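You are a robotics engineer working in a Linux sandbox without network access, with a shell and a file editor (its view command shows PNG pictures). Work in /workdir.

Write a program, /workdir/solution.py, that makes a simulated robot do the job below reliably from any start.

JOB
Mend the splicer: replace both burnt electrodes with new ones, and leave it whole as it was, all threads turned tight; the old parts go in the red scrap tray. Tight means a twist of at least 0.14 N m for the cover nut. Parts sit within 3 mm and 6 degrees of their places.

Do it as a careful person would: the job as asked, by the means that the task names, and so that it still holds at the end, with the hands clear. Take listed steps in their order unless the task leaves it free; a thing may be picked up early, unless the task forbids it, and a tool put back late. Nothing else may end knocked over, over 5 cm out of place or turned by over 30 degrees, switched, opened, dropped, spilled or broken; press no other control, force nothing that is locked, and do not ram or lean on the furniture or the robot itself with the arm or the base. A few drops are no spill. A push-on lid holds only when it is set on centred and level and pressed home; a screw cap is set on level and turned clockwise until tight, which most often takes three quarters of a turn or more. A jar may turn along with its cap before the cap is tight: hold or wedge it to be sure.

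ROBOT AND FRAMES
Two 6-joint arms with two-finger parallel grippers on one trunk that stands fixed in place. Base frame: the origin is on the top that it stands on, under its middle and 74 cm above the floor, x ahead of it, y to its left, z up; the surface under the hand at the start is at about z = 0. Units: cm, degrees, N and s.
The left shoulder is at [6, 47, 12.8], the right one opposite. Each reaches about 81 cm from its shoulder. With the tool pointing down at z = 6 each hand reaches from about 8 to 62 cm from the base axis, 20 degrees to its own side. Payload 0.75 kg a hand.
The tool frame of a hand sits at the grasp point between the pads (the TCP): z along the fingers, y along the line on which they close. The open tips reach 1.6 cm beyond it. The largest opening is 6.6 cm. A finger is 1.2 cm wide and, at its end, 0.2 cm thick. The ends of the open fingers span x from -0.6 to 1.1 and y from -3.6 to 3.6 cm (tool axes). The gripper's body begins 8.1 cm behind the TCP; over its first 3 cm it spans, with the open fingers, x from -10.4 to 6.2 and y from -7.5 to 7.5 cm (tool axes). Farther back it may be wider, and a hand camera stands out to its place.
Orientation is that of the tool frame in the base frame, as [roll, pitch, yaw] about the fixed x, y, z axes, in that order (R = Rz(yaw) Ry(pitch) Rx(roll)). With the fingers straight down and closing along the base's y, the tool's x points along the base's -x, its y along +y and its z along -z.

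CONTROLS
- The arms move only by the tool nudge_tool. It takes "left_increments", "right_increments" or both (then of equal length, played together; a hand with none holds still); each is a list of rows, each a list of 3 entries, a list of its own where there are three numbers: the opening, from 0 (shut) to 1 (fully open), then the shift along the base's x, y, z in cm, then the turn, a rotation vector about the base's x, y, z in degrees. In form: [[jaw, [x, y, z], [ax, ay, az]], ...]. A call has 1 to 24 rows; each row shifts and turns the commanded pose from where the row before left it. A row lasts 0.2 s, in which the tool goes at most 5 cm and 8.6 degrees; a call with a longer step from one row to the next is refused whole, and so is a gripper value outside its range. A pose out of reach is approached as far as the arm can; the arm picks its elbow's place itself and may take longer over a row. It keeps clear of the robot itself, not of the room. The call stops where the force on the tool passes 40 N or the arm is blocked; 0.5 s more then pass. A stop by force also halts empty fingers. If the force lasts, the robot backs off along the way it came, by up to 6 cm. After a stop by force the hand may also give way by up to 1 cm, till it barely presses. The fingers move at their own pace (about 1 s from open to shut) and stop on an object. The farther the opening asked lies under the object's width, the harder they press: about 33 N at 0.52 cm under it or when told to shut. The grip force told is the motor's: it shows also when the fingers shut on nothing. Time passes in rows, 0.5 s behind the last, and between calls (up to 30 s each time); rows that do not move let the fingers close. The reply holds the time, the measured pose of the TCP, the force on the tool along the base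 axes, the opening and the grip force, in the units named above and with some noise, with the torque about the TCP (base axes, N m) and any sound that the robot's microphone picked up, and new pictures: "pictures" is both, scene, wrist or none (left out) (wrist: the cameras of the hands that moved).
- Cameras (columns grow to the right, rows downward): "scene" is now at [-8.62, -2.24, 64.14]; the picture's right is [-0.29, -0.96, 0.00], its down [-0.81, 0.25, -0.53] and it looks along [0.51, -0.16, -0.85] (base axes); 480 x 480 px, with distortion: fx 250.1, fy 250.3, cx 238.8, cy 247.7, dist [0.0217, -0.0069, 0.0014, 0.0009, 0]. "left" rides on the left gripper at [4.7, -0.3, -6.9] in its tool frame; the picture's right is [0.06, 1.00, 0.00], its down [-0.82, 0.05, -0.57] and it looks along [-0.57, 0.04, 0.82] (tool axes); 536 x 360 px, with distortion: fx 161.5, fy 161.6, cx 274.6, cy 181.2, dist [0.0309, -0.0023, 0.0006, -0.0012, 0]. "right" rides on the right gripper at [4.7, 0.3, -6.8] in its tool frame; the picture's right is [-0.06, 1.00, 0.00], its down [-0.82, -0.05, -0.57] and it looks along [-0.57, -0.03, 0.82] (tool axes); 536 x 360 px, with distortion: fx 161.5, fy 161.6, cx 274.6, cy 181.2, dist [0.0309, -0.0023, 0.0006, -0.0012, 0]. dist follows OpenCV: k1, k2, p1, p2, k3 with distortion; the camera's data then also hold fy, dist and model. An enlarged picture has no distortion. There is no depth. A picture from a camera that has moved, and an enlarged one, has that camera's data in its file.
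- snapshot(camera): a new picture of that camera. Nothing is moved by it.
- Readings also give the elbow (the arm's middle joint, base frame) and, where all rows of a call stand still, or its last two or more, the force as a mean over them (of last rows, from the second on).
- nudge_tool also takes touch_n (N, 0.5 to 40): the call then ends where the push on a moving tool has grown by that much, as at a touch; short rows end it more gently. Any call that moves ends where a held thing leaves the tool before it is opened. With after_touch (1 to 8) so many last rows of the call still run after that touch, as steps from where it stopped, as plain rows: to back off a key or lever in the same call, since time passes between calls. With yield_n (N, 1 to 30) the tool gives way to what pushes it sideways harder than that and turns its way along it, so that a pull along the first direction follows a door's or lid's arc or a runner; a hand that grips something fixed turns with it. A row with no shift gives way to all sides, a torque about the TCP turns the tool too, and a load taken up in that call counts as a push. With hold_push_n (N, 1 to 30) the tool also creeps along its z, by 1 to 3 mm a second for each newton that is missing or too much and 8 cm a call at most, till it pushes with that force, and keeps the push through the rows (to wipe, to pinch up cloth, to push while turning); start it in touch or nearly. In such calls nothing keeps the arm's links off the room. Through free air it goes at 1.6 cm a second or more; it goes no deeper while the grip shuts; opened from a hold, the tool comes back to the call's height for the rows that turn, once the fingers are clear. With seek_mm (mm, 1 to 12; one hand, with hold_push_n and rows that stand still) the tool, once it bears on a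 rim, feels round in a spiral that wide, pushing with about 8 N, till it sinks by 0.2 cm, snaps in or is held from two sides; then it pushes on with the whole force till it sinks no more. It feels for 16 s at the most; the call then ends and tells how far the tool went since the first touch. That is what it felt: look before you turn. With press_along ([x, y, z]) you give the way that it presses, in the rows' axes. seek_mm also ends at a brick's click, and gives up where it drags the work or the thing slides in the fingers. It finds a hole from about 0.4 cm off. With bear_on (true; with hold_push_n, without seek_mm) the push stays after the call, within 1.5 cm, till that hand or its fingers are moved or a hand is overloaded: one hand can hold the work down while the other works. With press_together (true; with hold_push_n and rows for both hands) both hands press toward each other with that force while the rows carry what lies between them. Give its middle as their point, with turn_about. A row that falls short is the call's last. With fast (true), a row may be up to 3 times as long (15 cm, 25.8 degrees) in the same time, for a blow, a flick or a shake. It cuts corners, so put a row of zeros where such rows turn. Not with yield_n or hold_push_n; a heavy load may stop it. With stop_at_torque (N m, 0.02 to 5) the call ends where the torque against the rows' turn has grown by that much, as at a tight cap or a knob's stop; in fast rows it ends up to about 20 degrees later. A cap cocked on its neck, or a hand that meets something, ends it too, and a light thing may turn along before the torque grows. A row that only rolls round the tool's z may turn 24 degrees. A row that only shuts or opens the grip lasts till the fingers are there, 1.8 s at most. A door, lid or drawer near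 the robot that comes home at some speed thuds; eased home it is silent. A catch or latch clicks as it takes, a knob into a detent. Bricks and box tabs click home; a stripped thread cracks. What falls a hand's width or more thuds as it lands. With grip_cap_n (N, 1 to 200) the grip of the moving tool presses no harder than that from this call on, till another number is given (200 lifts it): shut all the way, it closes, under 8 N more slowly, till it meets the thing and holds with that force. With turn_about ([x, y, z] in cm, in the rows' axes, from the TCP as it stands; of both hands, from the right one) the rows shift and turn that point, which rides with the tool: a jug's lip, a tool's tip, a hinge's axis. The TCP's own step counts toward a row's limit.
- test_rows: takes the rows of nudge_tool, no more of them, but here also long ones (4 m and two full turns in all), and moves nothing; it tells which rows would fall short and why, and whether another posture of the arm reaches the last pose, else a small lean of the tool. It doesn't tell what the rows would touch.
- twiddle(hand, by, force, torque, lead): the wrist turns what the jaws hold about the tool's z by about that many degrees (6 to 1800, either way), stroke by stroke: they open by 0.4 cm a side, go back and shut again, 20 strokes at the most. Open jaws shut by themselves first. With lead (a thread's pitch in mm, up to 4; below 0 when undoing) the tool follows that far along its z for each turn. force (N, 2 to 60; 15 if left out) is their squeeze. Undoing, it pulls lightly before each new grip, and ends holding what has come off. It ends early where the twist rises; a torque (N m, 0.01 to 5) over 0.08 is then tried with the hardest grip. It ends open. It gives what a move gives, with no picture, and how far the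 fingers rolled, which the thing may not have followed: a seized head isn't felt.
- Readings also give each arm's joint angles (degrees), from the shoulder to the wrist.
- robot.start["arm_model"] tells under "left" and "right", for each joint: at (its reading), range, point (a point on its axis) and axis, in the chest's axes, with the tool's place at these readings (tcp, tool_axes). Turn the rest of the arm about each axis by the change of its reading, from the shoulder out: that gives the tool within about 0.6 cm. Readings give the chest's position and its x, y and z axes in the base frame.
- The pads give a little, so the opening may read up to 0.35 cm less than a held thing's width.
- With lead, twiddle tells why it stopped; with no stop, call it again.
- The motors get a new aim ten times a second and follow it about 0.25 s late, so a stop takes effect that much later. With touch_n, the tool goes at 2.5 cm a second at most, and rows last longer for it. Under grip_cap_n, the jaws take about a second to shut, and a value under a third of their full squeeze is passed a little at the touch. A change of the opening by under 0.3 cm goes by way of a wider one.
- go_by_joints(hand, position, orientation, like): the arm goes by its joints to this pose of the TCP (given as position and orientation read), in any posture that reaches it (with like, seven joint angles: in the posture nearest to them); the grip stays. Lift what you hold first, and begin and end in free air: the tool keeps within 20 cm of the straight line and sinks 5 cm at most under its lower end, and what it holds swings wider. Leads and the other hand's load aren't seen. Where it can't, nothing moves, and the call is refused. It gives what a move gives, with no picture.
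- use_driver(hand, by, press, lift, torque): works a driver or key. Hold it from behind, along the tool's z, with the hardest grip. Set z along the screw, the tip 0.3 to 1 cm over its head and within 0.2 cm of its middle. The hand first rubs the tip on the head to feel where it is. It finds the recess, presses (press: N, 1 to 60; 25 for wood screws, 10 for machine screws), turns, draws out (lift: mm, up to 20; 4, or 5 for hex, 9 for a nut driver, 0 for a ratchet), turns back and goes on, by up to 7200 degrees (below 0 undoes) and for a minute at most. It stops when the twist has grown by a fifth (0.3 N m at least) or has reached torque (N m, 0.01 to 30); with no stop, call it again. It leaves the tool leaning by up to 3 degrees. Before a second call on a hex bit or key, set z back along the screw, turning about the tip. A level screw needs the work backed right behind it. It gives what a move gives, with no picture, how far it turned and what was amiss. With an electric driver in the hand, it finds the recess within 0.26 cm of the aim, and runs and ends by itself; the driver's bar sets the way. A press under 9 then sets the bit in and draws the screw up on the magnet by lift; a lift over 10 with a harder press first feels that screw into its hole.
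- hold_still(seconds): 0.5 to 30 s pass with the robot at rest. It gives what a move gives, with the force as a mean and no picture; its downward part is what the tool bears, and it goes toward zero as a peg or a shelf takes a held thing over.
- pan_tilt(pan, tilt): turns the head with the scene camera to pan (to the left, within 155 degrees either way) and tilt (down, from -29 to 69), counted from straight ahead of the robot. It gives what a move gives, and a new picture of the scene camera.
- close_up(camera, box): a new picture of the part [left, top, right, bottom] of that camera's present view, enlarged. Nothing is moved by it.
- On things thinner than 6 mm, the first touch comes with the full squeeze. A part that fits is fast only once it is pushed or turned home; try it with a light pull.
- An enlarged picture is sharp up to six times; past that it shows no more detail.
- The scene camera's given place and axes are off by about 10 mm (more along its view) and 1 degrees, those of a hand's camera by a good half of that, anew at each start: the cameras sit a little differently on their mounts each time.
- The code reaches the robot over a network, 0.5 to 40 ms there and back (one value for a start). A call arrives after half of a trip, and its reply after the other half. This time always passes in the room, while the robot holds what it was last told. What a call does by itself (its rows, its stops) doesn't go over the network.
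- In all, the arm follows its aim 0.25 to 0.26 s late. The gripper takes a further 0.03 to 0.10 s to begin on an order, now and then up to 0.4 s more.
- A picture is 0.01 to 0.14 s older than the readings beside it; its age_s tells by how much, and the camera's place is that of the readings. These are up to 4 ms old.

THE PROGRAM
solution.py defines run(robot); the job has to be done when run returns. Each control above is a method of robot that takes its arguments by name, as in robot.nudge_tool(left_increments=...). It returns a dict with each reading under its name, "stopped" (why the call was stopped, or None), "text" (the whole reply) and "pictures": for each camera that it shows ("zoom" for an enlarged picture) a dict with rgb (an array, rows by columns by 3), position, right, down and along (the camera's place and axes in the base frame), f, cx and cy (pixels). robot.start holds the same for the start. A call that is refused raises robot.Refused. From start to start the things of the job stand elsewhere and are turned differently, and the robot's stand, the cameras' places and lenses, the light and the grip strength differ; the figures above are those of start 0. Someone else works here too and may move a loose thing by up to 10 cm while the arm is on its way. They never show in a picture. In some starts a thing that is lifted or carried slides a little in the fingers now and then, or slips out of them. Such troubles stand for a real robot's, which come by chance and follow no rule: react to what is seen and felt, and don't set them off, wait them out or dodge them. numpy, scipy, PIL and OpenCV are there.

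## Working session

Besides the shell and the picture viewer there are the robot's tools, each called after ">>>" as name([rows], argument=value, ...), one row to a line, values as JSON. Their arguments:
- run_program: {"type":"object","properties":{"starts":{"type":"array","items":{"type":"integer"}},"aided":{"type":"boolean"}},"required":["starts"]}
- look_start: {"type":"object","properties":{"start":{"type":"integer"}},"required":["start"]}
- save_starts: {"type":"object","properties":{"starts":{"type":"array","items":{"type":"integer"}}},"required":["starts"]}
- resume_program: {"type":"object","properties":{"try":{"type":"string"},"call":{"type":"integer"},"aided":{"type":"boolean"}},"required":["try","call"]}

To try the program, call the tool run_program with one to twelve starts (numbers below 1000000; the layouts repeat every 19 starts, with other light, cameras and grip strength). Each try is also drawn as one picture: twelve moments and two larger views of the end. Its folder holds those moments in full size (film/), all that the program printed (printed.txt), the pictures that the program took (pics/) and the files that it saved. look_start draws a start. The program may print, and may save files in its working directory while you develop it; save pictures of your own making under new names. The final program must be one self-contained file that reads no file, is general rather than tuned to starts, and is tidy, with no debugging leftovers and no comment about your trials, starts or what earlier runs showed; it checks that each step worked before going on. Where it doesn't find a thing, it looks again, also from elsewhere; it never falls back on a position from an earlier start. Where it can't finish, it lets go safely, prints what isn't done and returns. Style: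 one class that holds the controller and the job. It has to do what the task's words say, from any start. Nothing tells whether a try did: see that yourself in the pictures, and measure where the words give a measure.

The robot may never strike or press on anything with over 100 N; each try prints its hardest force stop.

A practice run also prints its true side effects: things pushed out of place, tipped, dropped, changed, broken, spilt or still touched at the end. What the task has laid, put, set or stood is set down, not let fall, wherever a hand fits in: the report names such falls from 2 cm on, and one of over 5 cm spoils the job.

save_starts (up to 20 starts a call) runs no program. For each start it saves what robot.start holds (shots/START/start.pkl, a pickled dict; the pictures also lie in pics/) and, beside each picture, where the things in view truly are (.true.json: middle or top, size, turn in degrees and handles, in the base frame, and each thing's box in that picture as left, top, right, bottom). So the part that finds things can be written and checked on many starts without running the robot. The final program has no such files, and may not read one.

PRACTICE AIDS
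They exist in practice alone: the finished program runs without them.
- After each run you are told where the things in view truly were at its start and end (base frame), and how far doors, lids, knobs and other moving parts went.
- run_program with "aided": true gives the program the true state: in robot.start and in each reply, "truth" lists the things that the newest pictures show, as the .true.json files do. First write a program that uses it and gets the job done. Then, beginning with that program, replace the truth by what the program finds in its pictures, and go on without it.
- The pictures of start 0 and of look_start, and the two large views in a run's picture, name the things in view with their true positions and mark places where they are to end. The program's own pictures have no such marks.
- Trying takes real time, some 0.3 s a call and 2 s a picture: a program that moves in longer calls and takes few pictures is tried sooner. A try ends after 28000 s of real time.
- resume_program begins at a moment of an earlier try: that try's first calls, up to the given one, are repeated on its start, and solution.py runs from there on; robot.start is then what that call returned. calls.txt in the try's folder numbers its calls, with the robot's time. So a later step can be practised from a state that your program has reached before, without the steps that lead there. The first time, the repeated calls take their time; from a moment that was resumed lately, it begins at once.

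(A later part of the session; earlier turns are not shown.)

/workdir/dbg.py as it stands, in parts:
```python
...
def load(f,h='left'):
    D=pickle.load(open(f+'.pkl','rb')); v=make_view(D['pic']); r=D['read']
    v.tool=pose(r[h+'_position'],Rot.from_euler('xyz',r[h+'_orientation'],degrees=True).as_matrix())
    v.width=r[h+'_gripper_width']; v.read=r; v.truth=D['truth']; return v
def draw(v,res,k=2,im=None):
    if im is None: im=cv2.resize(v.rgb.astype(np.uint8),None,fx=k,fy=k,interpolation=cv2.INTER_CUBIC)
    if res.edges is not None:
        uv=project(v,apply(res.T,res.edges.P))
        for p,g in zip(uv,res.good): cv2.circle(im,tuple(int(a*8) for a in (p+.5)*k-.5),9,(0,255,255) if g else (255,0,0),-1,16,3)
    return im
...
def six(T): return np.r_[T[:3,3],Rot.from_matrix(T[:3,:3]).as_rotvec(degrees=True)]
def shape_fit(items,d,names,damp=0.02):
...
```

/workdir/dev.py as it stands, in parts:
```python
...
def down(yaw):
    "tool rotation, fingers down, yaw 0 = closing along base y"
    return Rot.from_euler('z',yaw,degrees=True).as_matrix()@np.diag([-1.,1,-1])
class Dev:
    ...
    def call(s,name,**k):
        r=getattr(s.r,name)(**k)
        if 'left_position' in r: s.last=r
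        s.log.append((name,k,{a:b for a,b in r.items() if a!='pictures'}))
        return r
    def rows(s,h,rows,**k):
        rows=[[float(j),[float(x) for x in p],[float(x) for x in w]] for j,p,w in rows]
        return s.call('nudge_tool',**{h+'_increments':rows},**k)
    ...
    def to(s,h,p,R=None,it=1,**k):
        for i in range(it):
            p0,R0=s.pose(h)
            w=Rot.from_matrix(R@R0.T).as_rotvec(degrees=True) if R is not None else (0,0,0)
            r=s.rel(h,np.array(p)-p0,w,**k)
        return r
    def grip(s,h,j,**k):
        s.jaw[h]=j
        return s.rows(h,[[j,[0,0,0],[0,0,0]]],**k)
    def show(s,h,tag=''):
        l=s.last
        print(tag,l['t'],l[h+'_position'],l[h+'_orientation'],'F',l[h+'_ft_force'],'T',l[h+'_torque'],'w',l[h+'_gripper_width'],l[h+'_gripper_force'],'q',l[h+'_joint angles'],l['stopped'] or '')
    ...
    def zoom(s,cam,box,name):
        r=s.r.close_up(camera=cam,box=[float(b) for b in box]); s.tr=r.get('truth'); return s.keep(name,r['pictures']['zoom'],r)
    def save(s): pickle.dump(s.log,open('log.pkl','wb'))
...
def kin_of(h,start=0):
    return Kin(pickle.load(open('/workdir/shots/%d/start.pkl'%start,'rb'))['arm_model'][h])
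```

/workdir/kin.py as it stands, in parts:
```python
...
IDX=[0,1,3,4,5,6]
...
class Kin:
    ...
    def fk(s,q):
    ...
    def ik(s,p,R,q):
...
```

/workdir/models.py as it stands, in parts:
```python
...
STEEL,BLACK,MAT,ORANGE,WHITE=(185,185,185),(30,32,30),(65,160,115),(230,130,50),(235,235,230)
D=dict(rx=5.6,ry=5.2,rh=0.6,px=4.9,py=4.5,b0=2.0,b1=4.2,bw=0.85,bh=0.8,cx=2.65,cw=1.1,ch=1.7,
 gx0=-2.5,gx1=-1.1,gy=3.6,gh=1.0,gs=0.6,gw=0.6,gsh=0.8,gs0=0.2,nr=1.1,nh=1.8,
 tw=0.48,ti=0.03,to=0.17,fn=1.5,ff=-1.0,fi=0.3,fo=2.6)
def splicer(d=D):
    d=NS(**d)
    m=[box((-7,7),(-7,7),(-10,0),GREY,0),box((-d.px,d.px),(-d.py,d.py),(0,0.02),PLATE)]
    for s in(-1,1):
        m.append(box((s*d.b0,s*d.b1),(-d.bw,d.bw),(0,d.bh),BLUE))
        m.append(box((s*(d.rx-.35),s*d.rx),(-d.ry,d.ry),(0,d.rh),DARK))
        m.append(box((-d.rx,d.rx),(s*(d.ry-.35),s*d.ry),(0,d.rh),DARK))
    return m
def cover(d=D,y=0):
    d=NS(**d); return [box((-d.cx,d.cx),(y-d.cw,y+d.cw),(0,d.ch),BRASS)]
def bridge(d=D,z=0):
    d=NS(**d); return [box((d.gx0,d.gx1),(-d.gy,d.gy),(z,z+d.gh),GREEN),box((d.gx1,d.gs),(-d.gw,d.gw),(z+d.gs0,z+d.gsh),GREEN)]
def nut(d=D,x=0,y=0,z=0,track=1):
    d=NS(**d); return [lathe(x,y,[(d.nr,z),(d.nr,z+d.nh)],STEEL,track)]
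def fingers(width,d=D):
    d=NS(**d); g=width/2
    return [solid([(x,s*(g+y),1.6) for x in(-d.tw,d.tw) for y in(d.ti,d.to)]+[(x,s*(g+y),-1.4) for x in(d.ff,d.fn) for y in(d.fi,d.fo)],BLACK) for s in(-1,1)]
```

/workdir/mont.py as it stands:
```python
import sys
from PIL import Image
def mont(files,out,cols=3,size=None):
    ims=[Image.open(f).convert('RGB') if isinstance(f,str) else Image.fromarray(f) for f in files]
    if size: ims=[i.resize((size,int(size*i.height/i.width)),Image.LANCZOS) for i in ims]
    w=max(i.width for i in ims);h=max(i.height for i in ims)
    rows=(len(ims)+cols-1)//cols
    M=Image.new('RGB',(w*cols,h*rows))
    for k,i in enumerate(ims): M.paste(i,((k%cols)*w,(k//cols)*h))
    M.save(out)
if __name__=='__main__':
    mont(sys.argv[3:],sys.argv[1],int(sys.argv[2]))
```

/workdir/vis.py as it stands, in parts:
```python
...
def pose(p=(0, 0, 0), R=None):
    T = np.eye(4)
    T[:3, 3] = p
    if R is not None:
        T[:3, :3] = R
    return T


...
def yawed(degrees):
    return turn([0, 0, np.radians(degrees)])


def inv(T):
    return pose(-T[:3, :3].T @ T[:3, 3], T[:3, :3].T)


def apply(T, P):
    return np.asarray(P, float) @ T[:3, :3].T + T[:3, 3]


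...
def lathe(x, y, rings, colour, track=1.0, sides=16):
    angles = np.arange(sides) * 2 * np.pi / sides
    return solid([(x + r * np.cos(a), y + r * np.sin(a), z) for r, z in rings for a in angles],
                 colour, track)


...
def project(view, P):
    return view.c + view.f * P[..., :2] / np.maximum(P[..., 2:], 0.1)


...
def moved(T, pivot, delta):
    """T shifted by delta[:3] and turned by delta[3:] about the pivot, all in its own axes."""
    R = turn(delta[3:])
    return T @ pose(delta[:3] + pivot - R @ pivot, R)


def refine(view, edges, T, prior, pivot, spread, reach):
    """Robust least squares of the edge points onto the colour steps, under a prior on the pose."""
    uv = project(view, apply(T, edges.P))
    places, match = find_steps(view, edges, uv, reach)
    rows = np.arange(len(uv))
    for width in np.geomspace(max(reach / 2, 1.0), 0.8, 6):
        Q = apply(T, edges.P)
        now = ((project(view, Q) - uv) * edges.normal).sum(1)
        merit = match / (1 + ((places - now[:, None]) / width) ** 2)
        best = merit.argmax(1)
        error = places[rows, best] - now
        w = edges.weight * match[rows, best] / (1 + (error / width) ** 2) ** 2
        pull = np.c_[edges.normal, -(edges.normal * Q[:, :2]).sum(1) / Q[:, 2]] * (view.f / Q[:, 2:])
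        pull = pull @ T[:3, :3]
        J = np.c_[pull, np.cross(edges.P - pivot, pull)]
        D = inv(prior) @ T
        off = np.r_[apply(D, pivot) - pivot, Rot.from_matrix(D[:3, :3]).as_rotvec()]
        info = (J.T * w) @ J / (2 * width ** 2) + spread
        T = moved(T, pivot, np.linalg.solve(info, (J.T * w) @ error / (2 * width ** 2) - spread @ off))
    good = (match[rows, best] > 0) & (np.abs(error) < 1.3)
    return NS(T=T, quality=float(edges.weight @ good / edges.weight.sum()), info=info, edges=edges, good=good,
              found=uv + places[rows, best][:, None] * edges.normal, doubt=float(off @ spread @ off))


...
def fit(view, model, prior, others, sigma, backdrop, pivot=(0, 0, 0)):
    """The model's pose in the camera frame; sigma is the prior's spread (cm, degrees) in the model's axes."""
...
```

View /tmp/a.png

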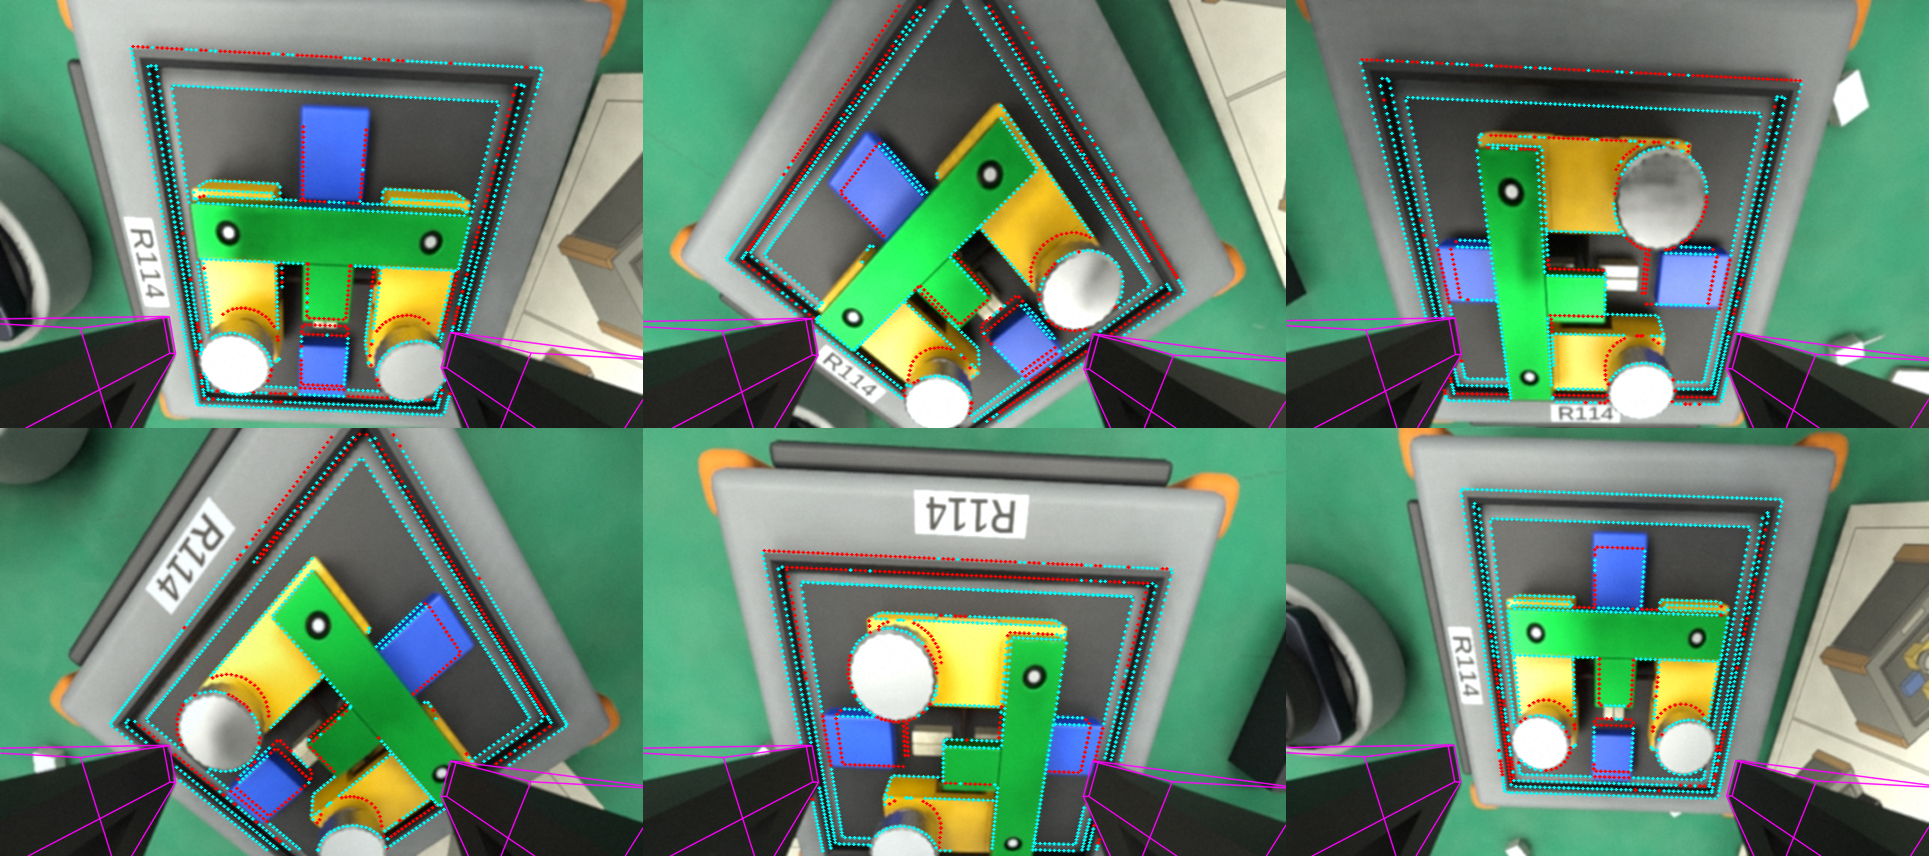

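```bash
cd /workdir; python3 - <<'E'
import re
s=open('vis.py').read()
s=s.replace("edges=edges, good=good,","edges=edges, good=good, use=(match[rows, best] > 0) & (np.abs(error) < 3),")
open('vis.py','w').write(s)
s=open('models.py').read()
s=s.replace("b0=2.0,b1=4.2,bw=0.85","b0=2.3,b1=4.6,bw=0.9").replace("nr=1.1,nh=1.8,","nr=1.1,nh=1.8,nl=0.6,nc=0.8,").replace("gw=0.6","gw=0.7").replace("fn=1.5,ff=-1.0,fi=0.3,fo=2.6","fn=1.0,ff=-1.0,fi=0.3,fo=2.0")
s=s.replace("[lathe(x,y,[(d.nr,z),(d.nr,z+d.nh)],STEEL,track)]","[lathe(x,y,[(d.nr,z+d.nl),(d.nr,z+d.nh)],STEEL,track),lathe(x,y,[(d.nc,z),(d.nc,z+d.nl)],STEEL,track)]")
open('models.py','w').write(s)
E
cat > t2.py <<'E'
from dbg import *
from mont import mont
S=pose([18.8,2.2,10],yawed(-89))
def full(d): return splicer(d)+cover(d,2.7)+cover(d,-2.7)+bridge(d,1.7)+nut(d,1.8,2.7,1.7)+nut(d,1.8,-2.7,1.7)
V=[load('runs/007_start0/'+n) for n in('v0','v1','v2','v3','v4','v5')]
d=dict(D)
for it in range(3):
    items=[]
    for v in V:
        F=(fingers(v.width),inv(v.T)@v.tool@pose([.42,-.33,.38]))
        r=fit(v,full(d),inv(v.T)@S,[F],[.7,.7,.7,3,3,3],MAT,[0,0,3]); items.append((v,full,r))
    names='rx ry rh px py b0 b1 bw bh gx0 gx1 gy gh gs gw gsh nr nh nl nc cx cw'.split()
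    d,m=shape_fit(items,d,names); print({n:d[n] for n in names},m,[round(r.quality,2) for _,_,r in items])
ims=[draw(v,r,1.2) for v,_,r in items[:3]]
V=[load('runs/007_start0/'+n) for n in('fz50','fz25','fz100')]
for v,w in zip(V,(3.3,1.65,6.6)): v.width=w
for it in range(4):
    items=[]
    for v in V:
        T0=inv(v.T)@v.tool@pose([.42,-.33,.38])
        r=fit(v,fingers(v.width,d),T0,[],[.05,.05,.05,.1,.1,.1],MAT,[0,0,0]); r.hold=np.array([.1,.1,.1,3000,3000,3000]); items.append((v,(lambda d,w=v.width:fingers(w,d)),r))
    names='tw ti to fn ff fi fo'.split()
    d,m=shape_fit(items,d,names,0.1); print({n:d[n] for n in names},m,[round(r.quality,2) for _,_,r in items],[six(inv(v.tool)@v.T@r.T) for v,_,r in items])
ims+=[draw(v,r,1.2) for v,_,r in items]
mont(ims,'/tmp/a.png',3)
E
python3 t2.py
```

```text
{'rx': 5.601, 'ry': 5.192, 'rh': 0.469, 'px': 4.898, 'py': 4.501, 'b0': 2.265, 'b1': 4.602, 'bw': 0.891, 'bh': 0.815, 'gx0': -2.509, 'gx1': -1.123, 'gy': 3.598, 'gh': 0.944, 'gs': 0.579, 'gw': 0.695, 'gsh': 0.948, 'nr': 1.093, 'nh': 1.624, 'nl': 0.68, 'nc': 0.763, 'cx': 2.688, 'cw': 1.114} 0.2807080809938567 [0.81, 0.77, 0.8, 0.77, 0.76, 0.9]
{'rx': 5.598, 'ry': 5.185, 'rh': 0.47, 'px': 4.894, 'py': 4.499, 'b0': 2.264, 'b1': 4.596, 'bw': 0.89, 'bh': 0.816, 'gx0': -2.508, 'gx1': -1.126, 'gy': 3.596, 'gh': 0.946, 'gs': 0.576, 'gw': 0.695, 'gsh': 0.949, 'nr': 1.089, 'nh': 1.601, 'nl': 0.704, 'nc': 0.753, 'cx': 2.687, 'cw': 1.114} 0.28639240117538134 [0.88, 0.89, 0.89, 0.93, 0.86, 0.92]
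{'rx': 5.597, 'ry': 5.184, 'rh': 0.47, 'px': 4.894, 'py': 4.498, 'b0': 2.265, 'b1': 4.597, 'bw': 0.89, 'bh': 0.817, 'gx0': -2.508, 'gx1': -1.126, 'gy': 3.596, 'gh': 0.947, 'gs': 0.576, 'gw': 0.695, 'gsh': 0.95, 'nr': 1.089, 'nh': 1.6, 'nl': 0.706, 'nc': 0.749, 'cx': 2.687, 'cw': 1.114} 0.28779555254453537 [0.86, 0.88, 0.9, 0.93, 0.86, 0.92]
{'tw': 0.525, 'ti': 0.054, 'to': 0.234, 'fn': 1.095, 'ff': -0.737, 'fi': 0.197, 'fo': 1.668} 0.1974564009242874 [0.32, 0.28, 0.26] [array([ 0.32, -0.31,  0.55, -0.03,  0.02,  0.03]), array([ 0.29, -0.31,  0.57, -0.03,  0.01,  0.01]), array([ 0.26, -0.19,  0.69, -0.01,  0.01, -0.  ])]
{'tw': 0.537, 'ti': 0.083, 'to': 0.235, 'fn': 1.038, 'ff': -0.937, 'fi': 0.245, 'fo': 1.855} 0.20108213414355655 [0.29, 0.51, 0.3] [array([ 0.32, -0.34,  0.55,  0.01, -0.01, -0.14]), array([ 0.17, -0.31,  0.88,  0.  ,  0.01, -0.04]), array([ 0.31, -0.27,  0.56, -0.01, -0.  ,  0.  ])]
{'tw': 0.535, 'ti': 0.138, 'to': 0.278, 'fn': 1.138, 'ff': -1.338, 'fi': 0.386, 'fo': 1.652} 0.18919298282742544 [0.32, 0.36, 0.32] [array([ 0.22, -0.35,  0.79, -0.  , -0.02, -0.02]), array([ 0.05, -0.34,  1.14,  0.07,  0.01, -0.05]), array([ 0.24, -0.26,  0.73,  0.  , -0.01,  0.  ])]
{'tw': 0.52, 'ti': 0.176, 'to': 0.351, 'fn': 1.058, 'ff': -1.596, 'fi': 0.5, 'fo': 1.885} 0.0596364615203179 [0.33, 0.27, 0.39] [array([ 0.23, -0.39,  0.8 , -0.02,  0.04,  0.01]), array([ 0.18, -0.41,  0.86,  0.04,  0.02, -0.01]), array([ 0.28, -0.33,  0.66, -0.01,  0.01,  0.01])]
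```

View /tmp/a.png

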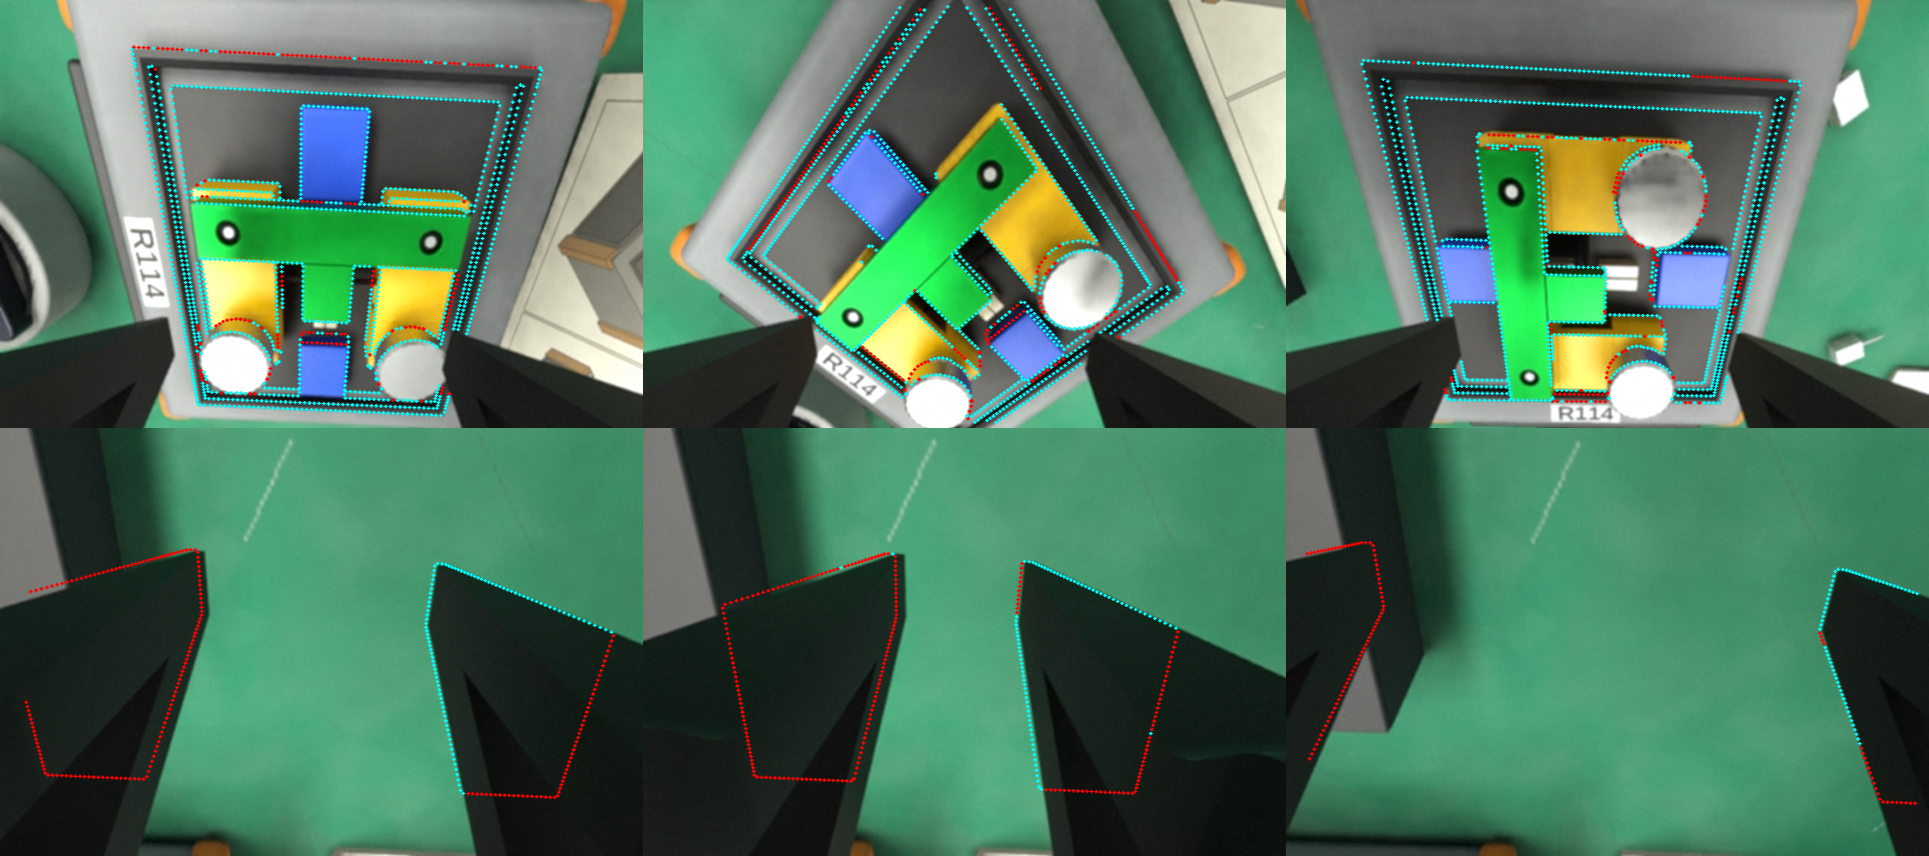

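```bash
cd /workdir; python3 - <<'E'
s=open('models.py').read()
s=s.replace("rh=0.6","rh=0.47").replace("b0=2.3","b0=2.27").replace("cx=2.65","cx=2.69").replace("gh=1.0","gh=0.95").replace("gsh=0.8","gsh=0.95").replace("nh=1.8,nl=0.6,nc=0.8","nh=1.6,nl=0.7,nc=0.75").replace("gs=0.6","gs=0.58")
open('models.py','w').write(s)
E
cat > solution.py <<'E'
import sys; sys.path.insert(0,'/workdir')
from dev import *
def run(robot):
    d=Dev(robot); h='left'; K=kin_of(h)
    pc=np.array([18.8,2.2,19.]);Rc=down(-90)
    r=d.call('go_by_joints',hand=h,position=list(pc),orientation=list(Rot.from_matrix(Rc).as_euler('xyz',degrees=True)))
    q0=K.ik(pc,Rc,np.radians(np.array(r[h+'_joint angles'])[IDX]))
    out=[]
    def go(q,n=1,rest=0):
        nonlocal pc,Rc
        p,R,_,_=K.fk(q)
        w=Rot.from_matrix(R@Rc.T).as_rotvec(degrees=True)
        r=d.rows(h,[[1,(p-pc)/n,w/n]]*n+[[1,[0,0,0],[0,0,0]]]*rest); pc,Rc=p,R
        pm,Rm=d.pose(h); qm=K.ik(pm,Rm,q)
        out.append((np.degrees(q-q0),np.degrees(qm-q0),r[h+'_ft_force'],r[h+'_torque'],r['t']))
        d.zoom(h,[140,10,408,190],'j%02d'%(len(out)-1))
    for j in range(6):
        for a in (2,1,0,-2,-1,0):
            go(q0+np.radians(a*(1.3 if j==1 else 1))*np.eye(6)[j],2,1)
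    pickle.dump((q0,out),open('hyst.pkl','wb'))
    d.to(h,[30,42,12],down(-20),it=1); d.show(h)
    for j in (1,0.667,0.333,0.12,0.333,0.667):
        d.grip(h,j); d.show(h)
        d.zoom(h,[180,110,360,231],'fl%d'%len(d.log))
    h='right'
    d.to(h,[30,-42,12],down(-20),it=1); d.show(h)
    for j in (1,0.667,0.333,0.12):
        d.grip(h,j); d.show(h)
        d.zoom(h,[180,110,360,231],'fr%d'%len(d.log))
    d.save()
E
```

```text
(no output)
```

>>> resume_program(try="005_start0", call=23, aided=true)

```text
start 0: the program ran to its end; ended at 99 s after 95 calls; force stops 0; side effects: none; picture: runs/008_start0/film.png
truly, at the start (base frame, cm): splicer body middle [18.7, 2.2, 6.3], turned -89.0 degrees; new electrode middle [11.6, -15.7, 0.6], turned -150.0 degrees; new electrode middle [24.8, -9.0, 0.6], turned -50.0 degrees; wind hood middle [18.8, 2.2, 12.9], turned -89.0 degrees; red scrap tray top [19.5, -27.0, 0.4], turned -90.0 degrees; leaflet middle [39.8, -12.6, 13.3], turned -91.0 degrees; red scrap tray middle [19.5, -27.0, 1.3], turned -90.0 degrees; electrode holder middle [6.0, -23.5, 0.5], turned -90.0 degrees
truly, at the end (base frame, cm): splicer body middle [18.7, 2.2, 6.3], turned -89.0 degrees; new electrode middle [11.6, -15.7, 0.6], turned -150.0 degrees; electrode cover middle [16.1, 2.2, 10.9], turned -89.0 degrees; new electrode middle [24.8, -9.0, 0.6], turned -50.0 degrees; electrode cover middle [21.5, 2.2, 10.9], turned -89.0 degrees; mirror bridge middle [18.8, 3.1, 12.2], turned -89.0 degrees; cover nut middle [16.1, 0.4, 12.6], turned -89.0 degrees; cover nut middle [21.5, 0.4, 12.6], turned -89.0 degrees; wind hood middle [18.4, 24.4, 2.9], turned -90.0 degrees; burnt electrode middle [16.9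, 2.2, 10.6], turned -89.0 degrees; burnt electrode middle [20.7, 2.2, 10.6], turned 91.0 degrees; red scrap tray top [19.5, -27.0, 0.4], turned -90.0 degrees; red scrap tray middle [19.5, -27.0, 1.3], turned -90.0 degrees; leaflet middle [39.8, -12.6, 13.3], turned -91.0 degrees; electrode holder middle [6.0, -23.5, 0.5], turned -90.0 degrees
 84.7 [29.79, 41.78, 12.48] [179.5, 0.5, 160.2] F [5.3, -1.4, 2.5] T [0.07, 0.17, 0.01] w 6.6 0.0 q [12.8, -18.5, 0.0, 129.3, -0.5, 68.7, -6.9] 
 85.4 [29.81, 41.83, 12.46] [179.5, 0.5, 160.2] F [4.3, -1.2, 0.6] T [0.06, 0.1, 0.01] w 6.6 0.0 q [12.6, -18.5, 0.0, 129.3, -0.5, 68.7, -7.1] 
 86.7 [29.79, 41.84, 12.42] [179.5, 0.5, 160.2] F [6.8, -2.0, 1.6] T [0.11, 0.2, 0.0] w 4.4 0.0 q [12.6, -18.5, 0.0, 129.4, -0.5, 68.6, -7.1] 
 87.8 [29.81, 41.83, 12.42] [179.5, 0.6, 160.2] F [3.7, -1.6, 2.6] T [0.1, 0.18, -0.05] w 2.2 0.0 q [12.6, -18.5, 0.0, 129.5, -0.5, 68.5, -7.1] 
 88.9 [29.79, 41.83, 12.41] [179.5, 0.5, 160.2] F [1.4, -0.4, -0.4] T [0.0, -0.2, -0.01] w 0.8 0.0 q [12.6, -18.5, 0.0, 129.5, -0.5, 68.5, -7.1] 
 90.0 [29.82, 41.83, 12.41] [179.5, 0.6, 160.2] F [3.4, -0.3, 1.5] T [0.09, 0.21, -0.03] w 2.2 0.1 q [12.6, -18.5, 0.0, 129.5, -0.5, 68.4, -7.1] 
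 91.7 [29.82, 41.83, 12.42] [179.5, 0.6, 160.2] F [-0.8, 0.0, 0.3] T [-0.03, -0.23, -0.01] w 4.4 0.1 q [12.6, -18.5, 0.0, 129.5, -0.5, 68.4, -7.1] 
 94.2 [29.76, -41.93, 12.26] [-180.0, 0.2, 160.5] F [1.1, 0.0, 3.5] T [0.03, 0.21, -0.05] w 6.6 0.0 q [12.1, -18.1, 0.0, 129.5, -0.1, 68.5, 31.7] 
 95.0 [29.78, -41.94, 12.21] [180.0, 0.2, 160.4] F [-0.5, -0.4, 3.5] T [0.02, 0.27, -0.03] w 6.6 0.0 q [12.1, -18.1, 0.0, 129.6, -0.1, 68.4, 31.7] 
 96.3 [29.76, -41.97, 12.11] [-179.9, 0.3, 159.9] F [0.9, -0.4, 3.2] T [0.03, 0.24, -0.04] w 4.4 0.0 q [12.1, -18.1, 0.0, 129.8, -0.2, 68.1, 32.2] 
 97.5 [29.76, -41.97, 12.03] [-179.8, 0.2, 159.9] F [-1.9, 0.6, 0.8] T [0.12, -0.19, -0.01] w 2.2 0.0 q [12.1, -17.9, 0.0, 129.8, -0.2, 68.1, 32.2] 
 98.7 [29.74, -41.99, 11.99] [-179.8, 0.1, 160.0] F [3.4, 1.1, 2.6] T [-0.13, 0.18, 0.0] w 0.8 0.0 q [12.0, -17.9, 0.0, 129.9, -0.2, 68.1, 32.0]
```

```bash
cd /workdir; cat > t3.py <<'E'
from dbg import *
from kin import *
S=pose([18.8,2.2,10],yawed(-89))
def full(d): return splicer(d)+cover(d,2.7)+cover(d,-2.7)+bridge(d,1.7)+nut(d,1.8,2.7,1.7)+nut(d,1.8,-2.7,1.7)
M=full(D)
q0,out=pickle.load(open('runs/008_start0/hyst.pkl','rb'))
K=Kin(pickle.load(open('shots/0/start.pkl','rb'))['arm_model']['left'])
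for k in range(36):
    v=load('runs/008_start0/j%02d'%k)
    X=inv(v.T)@v.tool@pose([.42,-.33,.38])
    r=fit(v,M,inv(v.T)@S,[(fingers(v.width),X)],[.7,.7,.7,3,3,3],MAT,[0,0,3])
    T=S@inv(r.T)@X
    qt=np.degrees(K.ik(T[:3,3],T[:3,:3],q0)-q0)
    E=T@inv(v.tool)
    print(k,'%.2f'%r.quality,out[k][0][k//6].round(1),out[k][1],qt-out[k][1],T[:3,3]-v.tool[:3,3],six(E)[3:])
E
python3 t3.py; cd runs/008_start0; python3 ../../mont.py /tmp/a.png 4 fl*.png fr*.png; ls f*.png
```

```text
0 0.91 2.0 [ 1.81  0.24  0.58  0.03 -0.19  0.01] [-0.01 -1.19  2.39  1.23 -2.34 -0.48] [-0.44  0.04 -0.28] [-1.41  0.91 -0.44]
1 0.90 1.0 [ 1.08  0.32  0.56 -0.1  -0.18 -0.22] [-0.04 -1.27  2.48  1.27 -2.37 -0.52] [-0.44  0.06 -0.26] [-1.45  0.93 -0.44]
2 0.89 0.0 [ 0.16  0.31  0.59 -0.1  -0.2  -0.14] [-0.04 -1.27  2.49  1.24 -2.38 -0.52] [-0.43  0.06 -0.27] [-1.46  0.88 -0.45]
3 0.90 -2.0 [-1.71  0.41  0.48 -0.24 -0.02  0.18] [-0.02 -1.42  2.75  1.16 -2.57 -0.46] [-0.43  0.08 -0.28] [-1.55  0.73 -0.41]
4 0.90 -1.0 [-0.96  0.37  0.53 -0.24 -0.04  0.24] [-0.05 -1.3   2.52  1.23 -2.39 -0.48] [-0.43  0.06 -0.26] [-1.48  0.84 -0.4 ]
5 0.90 0.0 [ 0.11  0.36  0.64 -0.24 -0.14  0.21] [-0.04 -1.28  2.53  1.22 -2.42 -0.5 ] [-0.43  0.06 -0.29] [-1.46  0.86 -0.43]
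6 0.91 2.6 [ 0.1   2.63  0.48 -0.04 -0.01  0.23] [-0.05 -1.26  2.49  1.28 -2.37 -0.5 ] [-0.44  0.07 -0.27] [-1.45  0.94 -0.36]
7 0.90 1.3 [ 0.11  2.64  0.47 -0.07  0.09  0.23] [-0.06 -1.27  2.5   1.3  -2.38 -0.51] [-0.44  0.07 -0.27] [-1.47  0.96 -0.36]
8 0.91 0.0 [ 0.11  2.05  0.47 -0.01  0.08  0.12] [-0.03 -1.25  2.48  1.24 -2.37 -0.5 ] [-0.44  0.06 -0.27] [-1.44  0.9  -0.39]
9 0.90 -2.6 [ 0.06 -0.74  0.51 -0.04  0.01  0.15] [-0.01 -1.3   2.55  1.21 -2.44 -0.49] [-0.45  0.05 -0.28] [-1.47  0.83 -0.47]
10 0.90 -1.3 [ 0.09 -0.8   0.57 -0.08 -0.21  0.19] [-0.   -1.31  2.55  1.19 -2.45 -0.47] [-0.44  0.05 -0.28] [-1.49  0.8  -0.46]
11 0.89 0.0 [ 0.1   0.01  0.73 -0.01 -0.33  0.2 ] [-0.05 -1.31  2.56  1.24 -2.42 -0.52] [-0.43  0.07 -0.28] [-1.47  0.87 -0.44]
12 0.92 2.0 [ 0.11  0.33  2.21 -0.05 -0.16  0.13] [-0.04 -1.31  2.58  1.26 -2.47 -0.49] [-0.44  0.08 -0.29] [-1.51  0.9  -0.37]
13 0.92 1.0 [ 0.11  0.43  1.8  -0.02  0.05  0.12] [-0.07 -1.33  2.6   1.29 -2.46 -0.54] [-0.43  0.09 -0.29] [-1.5   0.93 -0.4 ]
14 0.91 0.0 [0.09 0.55 0.8  0.   0.11 0.09] [-0.06 -1.27  2.53  1.26 -2.41 -0.54] [-0.43  0.07 -0.3 ] [-1.45  0.91 -0.43]
15 0.91 -2.0 [ 0.07  0.58 -1.18  0.01  0.18  0.07] [-0.03 -1.36  2.65  1.2  -2.5  -0.52] [-0.43  0.07 -0.27] [-1.5   0.82 -0.48]
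16 0.91 -1.0 [ 0.1   0.58 -0.79 -0.04 -0.01  0.1 ] [-0.02 -1.31  2.52  1.18 -2.4  -0.5 ] [-0.43  0.05 -0.25] [-1.47  0.81 -0.47]
17 0.91 0.0 [ 0.09  0.62 -0.1  -0.07  0.09 -0.01] [-0.03 -1.26  2.49  1.23 -2.36 -0.5 ] [-0.44  0.05 -0.27] [-1.43  0.88 -0.44]
18 0.91 2.0 [ 0.08  0.59  0.28  1.74 -0.07 -0.  ] [-0.03 -1.29  2.55  1.25 -2.47 -0.54] [-0.44  0.04 -0.27] [-1.52  0.87 -0.39]
19 0.90 1.0 [ 0.09  0.6   0.31  1.33 -0.11  0.01] [-0.06 -1.26  2.54  1.27 -2.44 -0.57] [-0.43  0.05 -0.29] [-1.48  0.9  -0.41]
20 0.90 0.0 [ 0.07  0.59  0.38  0.14  0.   -0.03] [-0.03 -1.27  2.52  1.24 -2.39 -0.5 ] [-0.45  0.06 -0.28] [-1.44  0.89 -0.43]
21 0.92 -2.0 [ 0.09  0.59  0.48 -1.83 -0.14 -0.14] [ 0.02 -1.37  2.63  1.16 -2.45 -0.39] [-0.46  0.09 -0.28] [-1.44  0.79 -0.44]
22 0.92 -1.0 [ 0.07  0.61  0.4  -1.23 -0.01 -0.15] [-0.03 -1.33  2.54  1.21 -2.37 -0.45] [-0.44  0.08 -0.26] [-1.44  0.85 -0.44]
23 0.90 0.0 [ 0.1   0.63  0.41 -0.08 -0.03 -0.1 ] [-0.04 -1.3   2.55  1.24 -2.43 -0.52] [-0.43  0.06 -0.28] [-1.47  0.87 -0.44]
24 0.90 2.0 [ 0.09  0.65  0.41 -0.07  1.73 -0.1 ] [-0.04 -1.32  2.58  1.3  -2.44 -0.53] [-0.46  0.06 -0.29] [-1.5   0.95 -0.45]
25 0.91 1.0 [ 0.05  0.6   0.55 -0.1   1.01 -0.14] [-0.05 -1.33  2.55  1.3  -2.38 -0.53] [-0.45  0.08 -0.26] [-1.47  0.95 -0.44]
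26 0.90 0.0 [ 0.09  0.6   0.56 -0.07  0.17 -0.11] [-0.06 -1.31  2.58  1.25 -2.42 -0.52] [-0.43  0.08 -0.28] [-1.46  0.89 -0.42]
27 0.92 -2.0 [ 0.06  0.6   0.49  0.   -1.83 -0.14] [ 0.03 -1.3   2.59  1.14 -2.47 -0.4 ] [-0.46  0.06 -0.29] [-1.45  0.76 -0.39]
28 0.92 -1.0 [ 0.07  0.6   0.62  0.08 -1.5  -0.13] [-0.03 -1.26  2.51  1.21 -2.41 -0.49] [-0.43  0.06 -0.28] [-1.45  0.83 -0.41]
29 0.91 0.0 [ 0.06  0.68  0.48  0.07 -0.3  -0.13] [-0.06 -1.27  2.51  1.24 -2.4  -0.53] [-0.42  0.06 -0.28] [-1.46  0.88 -0.42]
30 0.91 2.0 [ 0.06  0.65  0.53 -0.01  0.06  1.56] [-0.02 -1.25  2.51  1.24 -2.41 -0.48] [-0.45  0.05 -0.3 ] [-1.44  0.88 -0.42]
31 0.91 1.0 [ 0.05  0.6   0.61  0.01 -0.06  1.16] [-0.02 -1.28  2.52  1.25 -2.39 -0.49] [-0.46  0.06 -0.28] [-1.45  0.89 -0.42]
32 0.91 0.0 [ 0.06  0.6   0.59 -0.01 -0.04  0.07] [-0.06 -1.25  2.51  1.29 -2.41 -0.53] [-0.43  0.05 -0.3 ] [-1.46  0.93 -0.43]
33 0.93 -2.0 [ 0.04  0.62  0.55  0.04 -0.   -1.96] [-0.03 -1.29  2.5   1.21 -2.39 -0.49] [-0.43  0.06 -0.26] [-1.47  0.85 -0.41]
34 0.92 -1.0 [ 0.04  0.65  0.49  0.03  0.13 -1.16] [-0.05 -1.32  2.6   1.25 -2.47 -0.52] [-0.43  0.07 -0.29] [-1.49  0.88 -0.42]
35 0.90 0.0 [ 0.05  0.67  0.43  0.02  0.25 -0.35] [-0.03 -1.3   2.54  1.24 -2.38 -0.51] [-0.45  0.07 -0.27] [-1.46  0.88 -0.44]
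film.png
fl39.png
fl40.png
fl41.png
fl42.png
fl43.png
fl44.png
fr46.png
fr47.png
fr48.png
fr49.png
```

View /tmp/a.png

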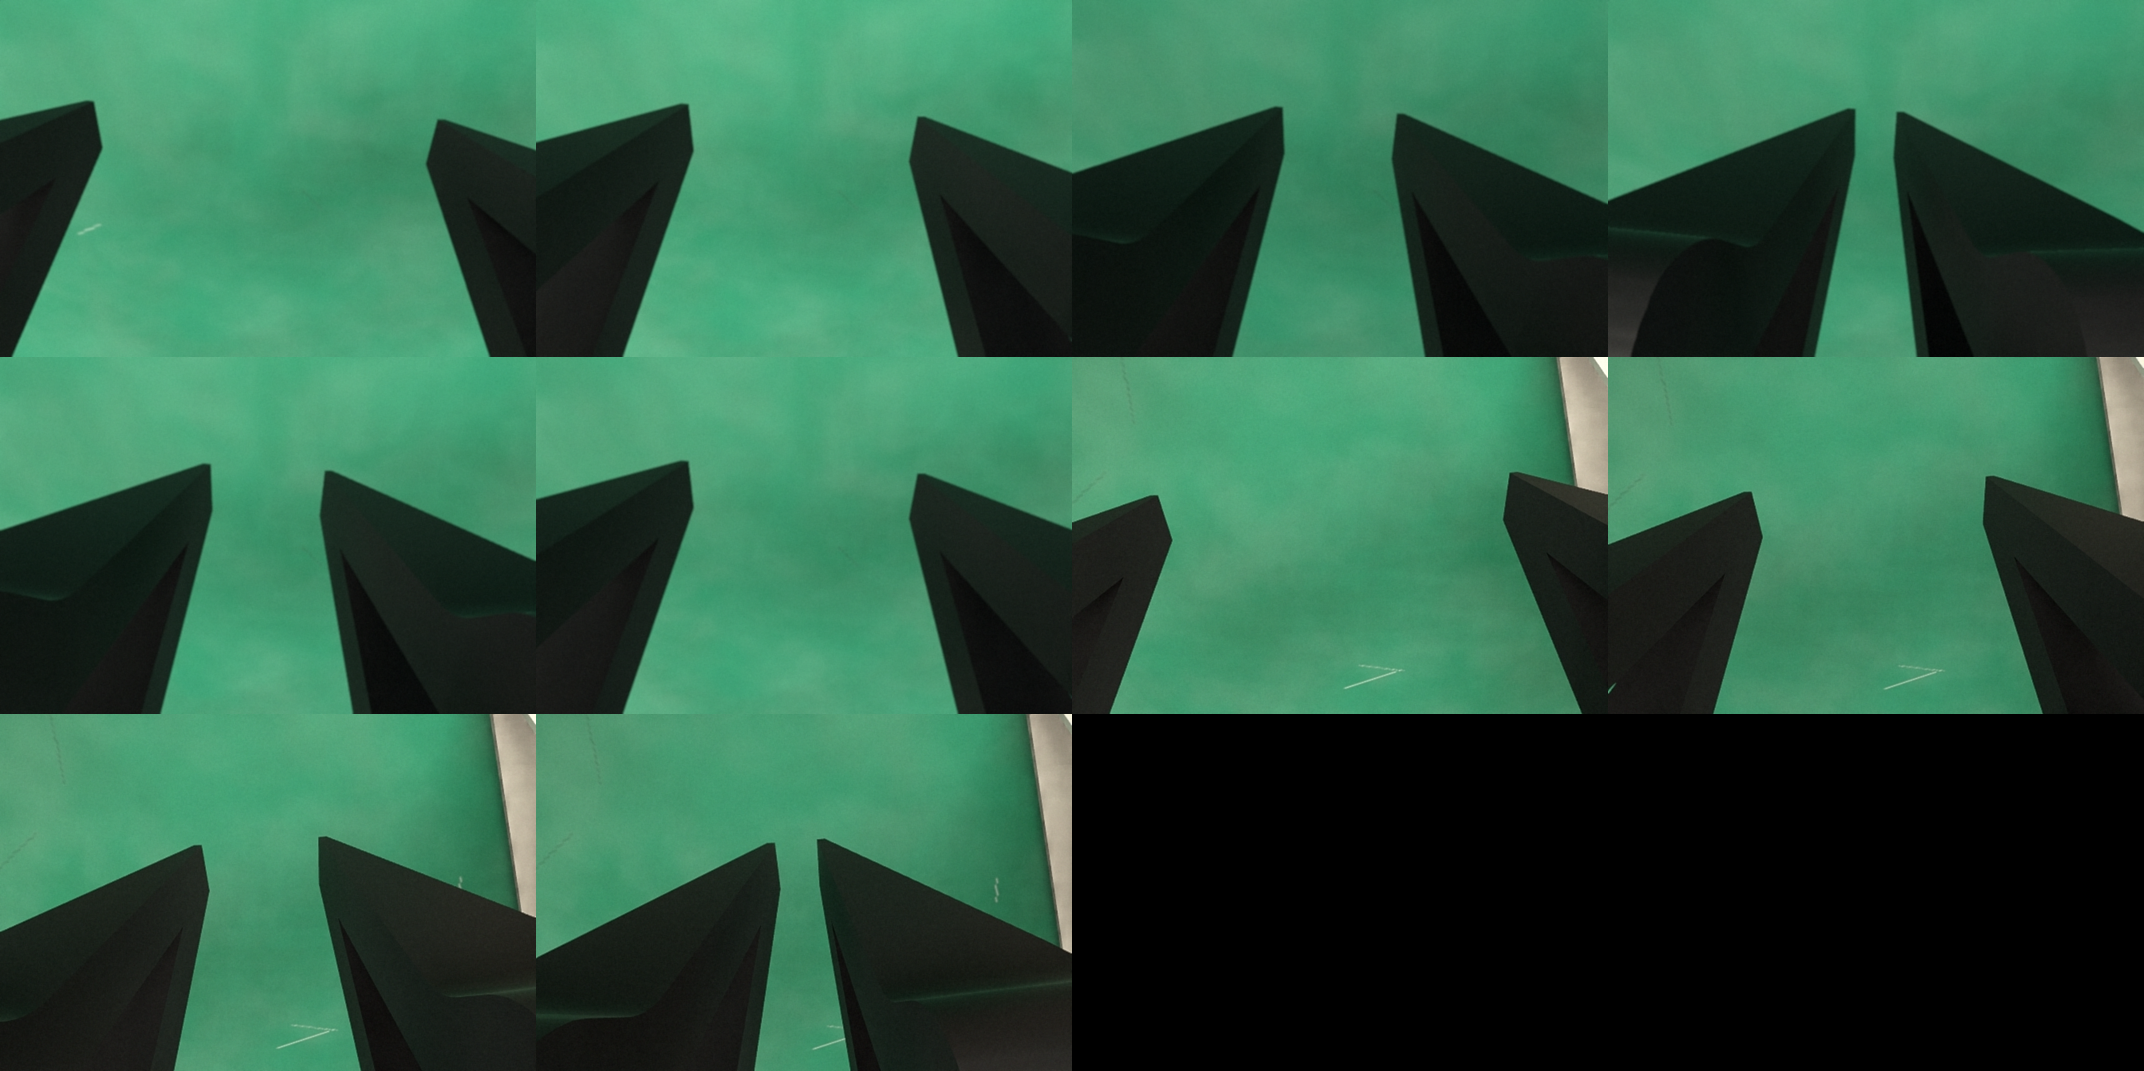

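```bash
cd /workdir; cat > t4.py <<'E'
from dbg import *
from scipy.optimize import least_squares
import glob
def contour(v):
    g=cv2.GaussianBlur(v.rgb[...,1],(0,0),.5);k=4
    G=cv2.resize(g,None,fx=k,fy=k,interpolation=cv2.INTER_CUBIC)
    hi=cv2.dilate(G,np.ones((33,33)));lo=cv2.erode(G,np.ones((33,33)))
    m=((G<(hi+lo)/2)&(hi-lo>60)|(G<60)).astype(np.uint8)
    cs,_=cv2.findContours(m,cv2.RETR_LIST,cv2.CHAIN_APPROX_NONE)
    P=np.vstack([(c[::6,0]+.5)/k-.5 for c in cs if len(c)>600])
    return P[((P>3)&(P<v.size-4)).all(1)]
names='tw ti to fn ff fi fo k'.split();x0=[.5,.05,.2,1.05,-.9,.25,1.8,1]
def poly(x,w,s):
    tw,ti,to,fn,ff,fi,fo,k=x;g=w/2
    a=np.array([tw,s*(g+to),1.6]);b=np.array([tw,s*(g+ti),1.6]);c=np.array([-tw,s*(g+ti),1.6])
    return np.array([[fn,s*(g+fo),-1.4],a,b,c,[ff,s*(g+fi),-1.4]])
data=[]
for hi,(h,pat,ws) in enumerate((('left','fl',[6.6,4.402,2.198,.792,2.198,4.402]),('right','fr',[6.6,4.402,2.198,.792]))):
    for f,w in zip(sorted(glob.glob('runs/008_start0/%s[0-9]*.pkl'%pat)),ws):
        v=load(f[:-4],h); v.w=w; v.P=contour(v); v.hi=hi; data.append(v)
NOM=[None,None]
for hi,sg in((0,1),(1,-1)):
    NOM[hi]=pose([4.7,-.3*sg,-6.8],Rot.from_matrix(np.array([[.06*sg,.998,0],[-.817,.049*sg,-.575],[-.574,.035*sg,.818]]).T).as_matrix())
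def dist(v,x,dl,dw=0):
    T=moved(inv(NOM[v.hi]),np.array([0,0,1.6]),dl);best=np.full(len(v.P),1e9)
    for s in(-1,1):
        uv=project(v,apply(T,poly(x,v.w+dw,s)))
        for a,b in zip(uv[:-1],uv[1:]):
            t=(b-a)/np.linalg.norm(b-a);u=(v.P-a)@t;d=(v.P-a)@np.array([-t[1],t[0]])
            d=np.where((u>1)&(u<np.linalg.norm(b-a)-1),d,1e9);best=np.where(np.abs(d)<np.abs(best),d,best)
    return best
def res(x,c):
    return np.concatenate([np.clip(dist(v,x[:8],x[8+6*v.hi:][:6]),-c,c) for v in data]+[x[11:14]*300,x[17:20]*300])
x=np.r_[x0,.42,-.33,.38,0,0,0,0,0.,0,0,0,0]
# coarse for right
best=min(((np.abs(np.clip(dist(data[8],x[:8],np.array([a,b,c,0,0,0])),-8,8)).mean(),a,b,c) for a in np.arange(-.8,.8,.1) for b in np.arange(-.8,.8,.1) for c in np.arange(-.8,.8,.2)));x[14:17]=best[1:]
for c in(15,6,3,1.5):
    s=least_squares(res,x,args=(c,),loss='soft_l1',diff_step=None,x_scale=np.r_[[.1]*11,[.01]*3,[.1]*3,[.01]*3]);x=s.x
    print(dict(zip(names,x[:8].round(3).tolist())),x[8:11],np.degrees(x[11:14]),x[14:17],np.degrees(x[17:20]))
for v in data:
    e=dist(v,x[:8],x[8+6*v.hi:][:6]);ok=np.abs(e)<1.5
    dw=min(np.arange(-.1,.1,.005),key=lambda dw:np.clip(np.abs(dist(v,x[:8],x[8+6*v.hi:][:6],dw)),0,1.5).mean())
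    print(v.hi,v.w,ok.mean().round(2),e[ok].std().round(2),round(dw,3))
E
python3 t4.py
```

```text
{'tw': 0.498, 'ti': -0.0, 'to': 0.152, 'fn': 1.033, 'ff': -1.641, 'fi': 0.305, 'fo': 1.502, 'k': 1.96} [ 0.47 -0.32  0.22] [ 0.41 -0.89 -0.06] [ 0.35 -0.34 -0.16] [ 0.47 -1.51 -0.35]
{'tw': 0.498, 'ti': -0.0, 'to': 0.153, 'fn': 1.035, 'ff': -1.635, 'fi': 0.305, 'fo': 1.512, 'k': 1.96} [ 0.47 -0.32  0.22] [ 0.41 -0.78 -0.06] [ 0.35 -0.34 -0.17] [ 0.47 -1.37 -0.32]
{'tw': 0.498, 'ti': -0.0, 'to': 0.153, 'fn': 1.035, 'ff': -1.635, 'fi': 0.305, 'fo': 1.512, 'k': 1.96} [ 0.47 -0.32  0.22] [ 0.41 -0.78 -0.06] [ 0.35 -0.34 -0.17] [ 0.47 -1.37 -0.32]
{'tw': 0.498, 'ti': -0.0, 'to': 0.153, 'fn': 1.041, 'ff': -1.626, 'fi': 0.304, 'fo': 1.519, 'k': 1.96} [ 0.47 -0.32  0.22] [ 0.41 -0.64 -0.06] [ 0.35 -0.34 -0.17] [ 0.48 -1.22 -0.31]
0 6.6 0.83 0.16 0.0
0 4.402 0.86 0.15 0.0
0 2.198 0.72 0.18 0.0
0 0.792 0.61 0.28 0.01
0 2.198 0.72 0.18 0.0
0 4.402 0.86 0.14 0.0
1 6.6 0.64 0.21 0.005
1 4.402 0.64 0.18 -0.005
1 2.198 0.51 0.2 -0.005
1 0.792 0.46 0.22 0.0
```

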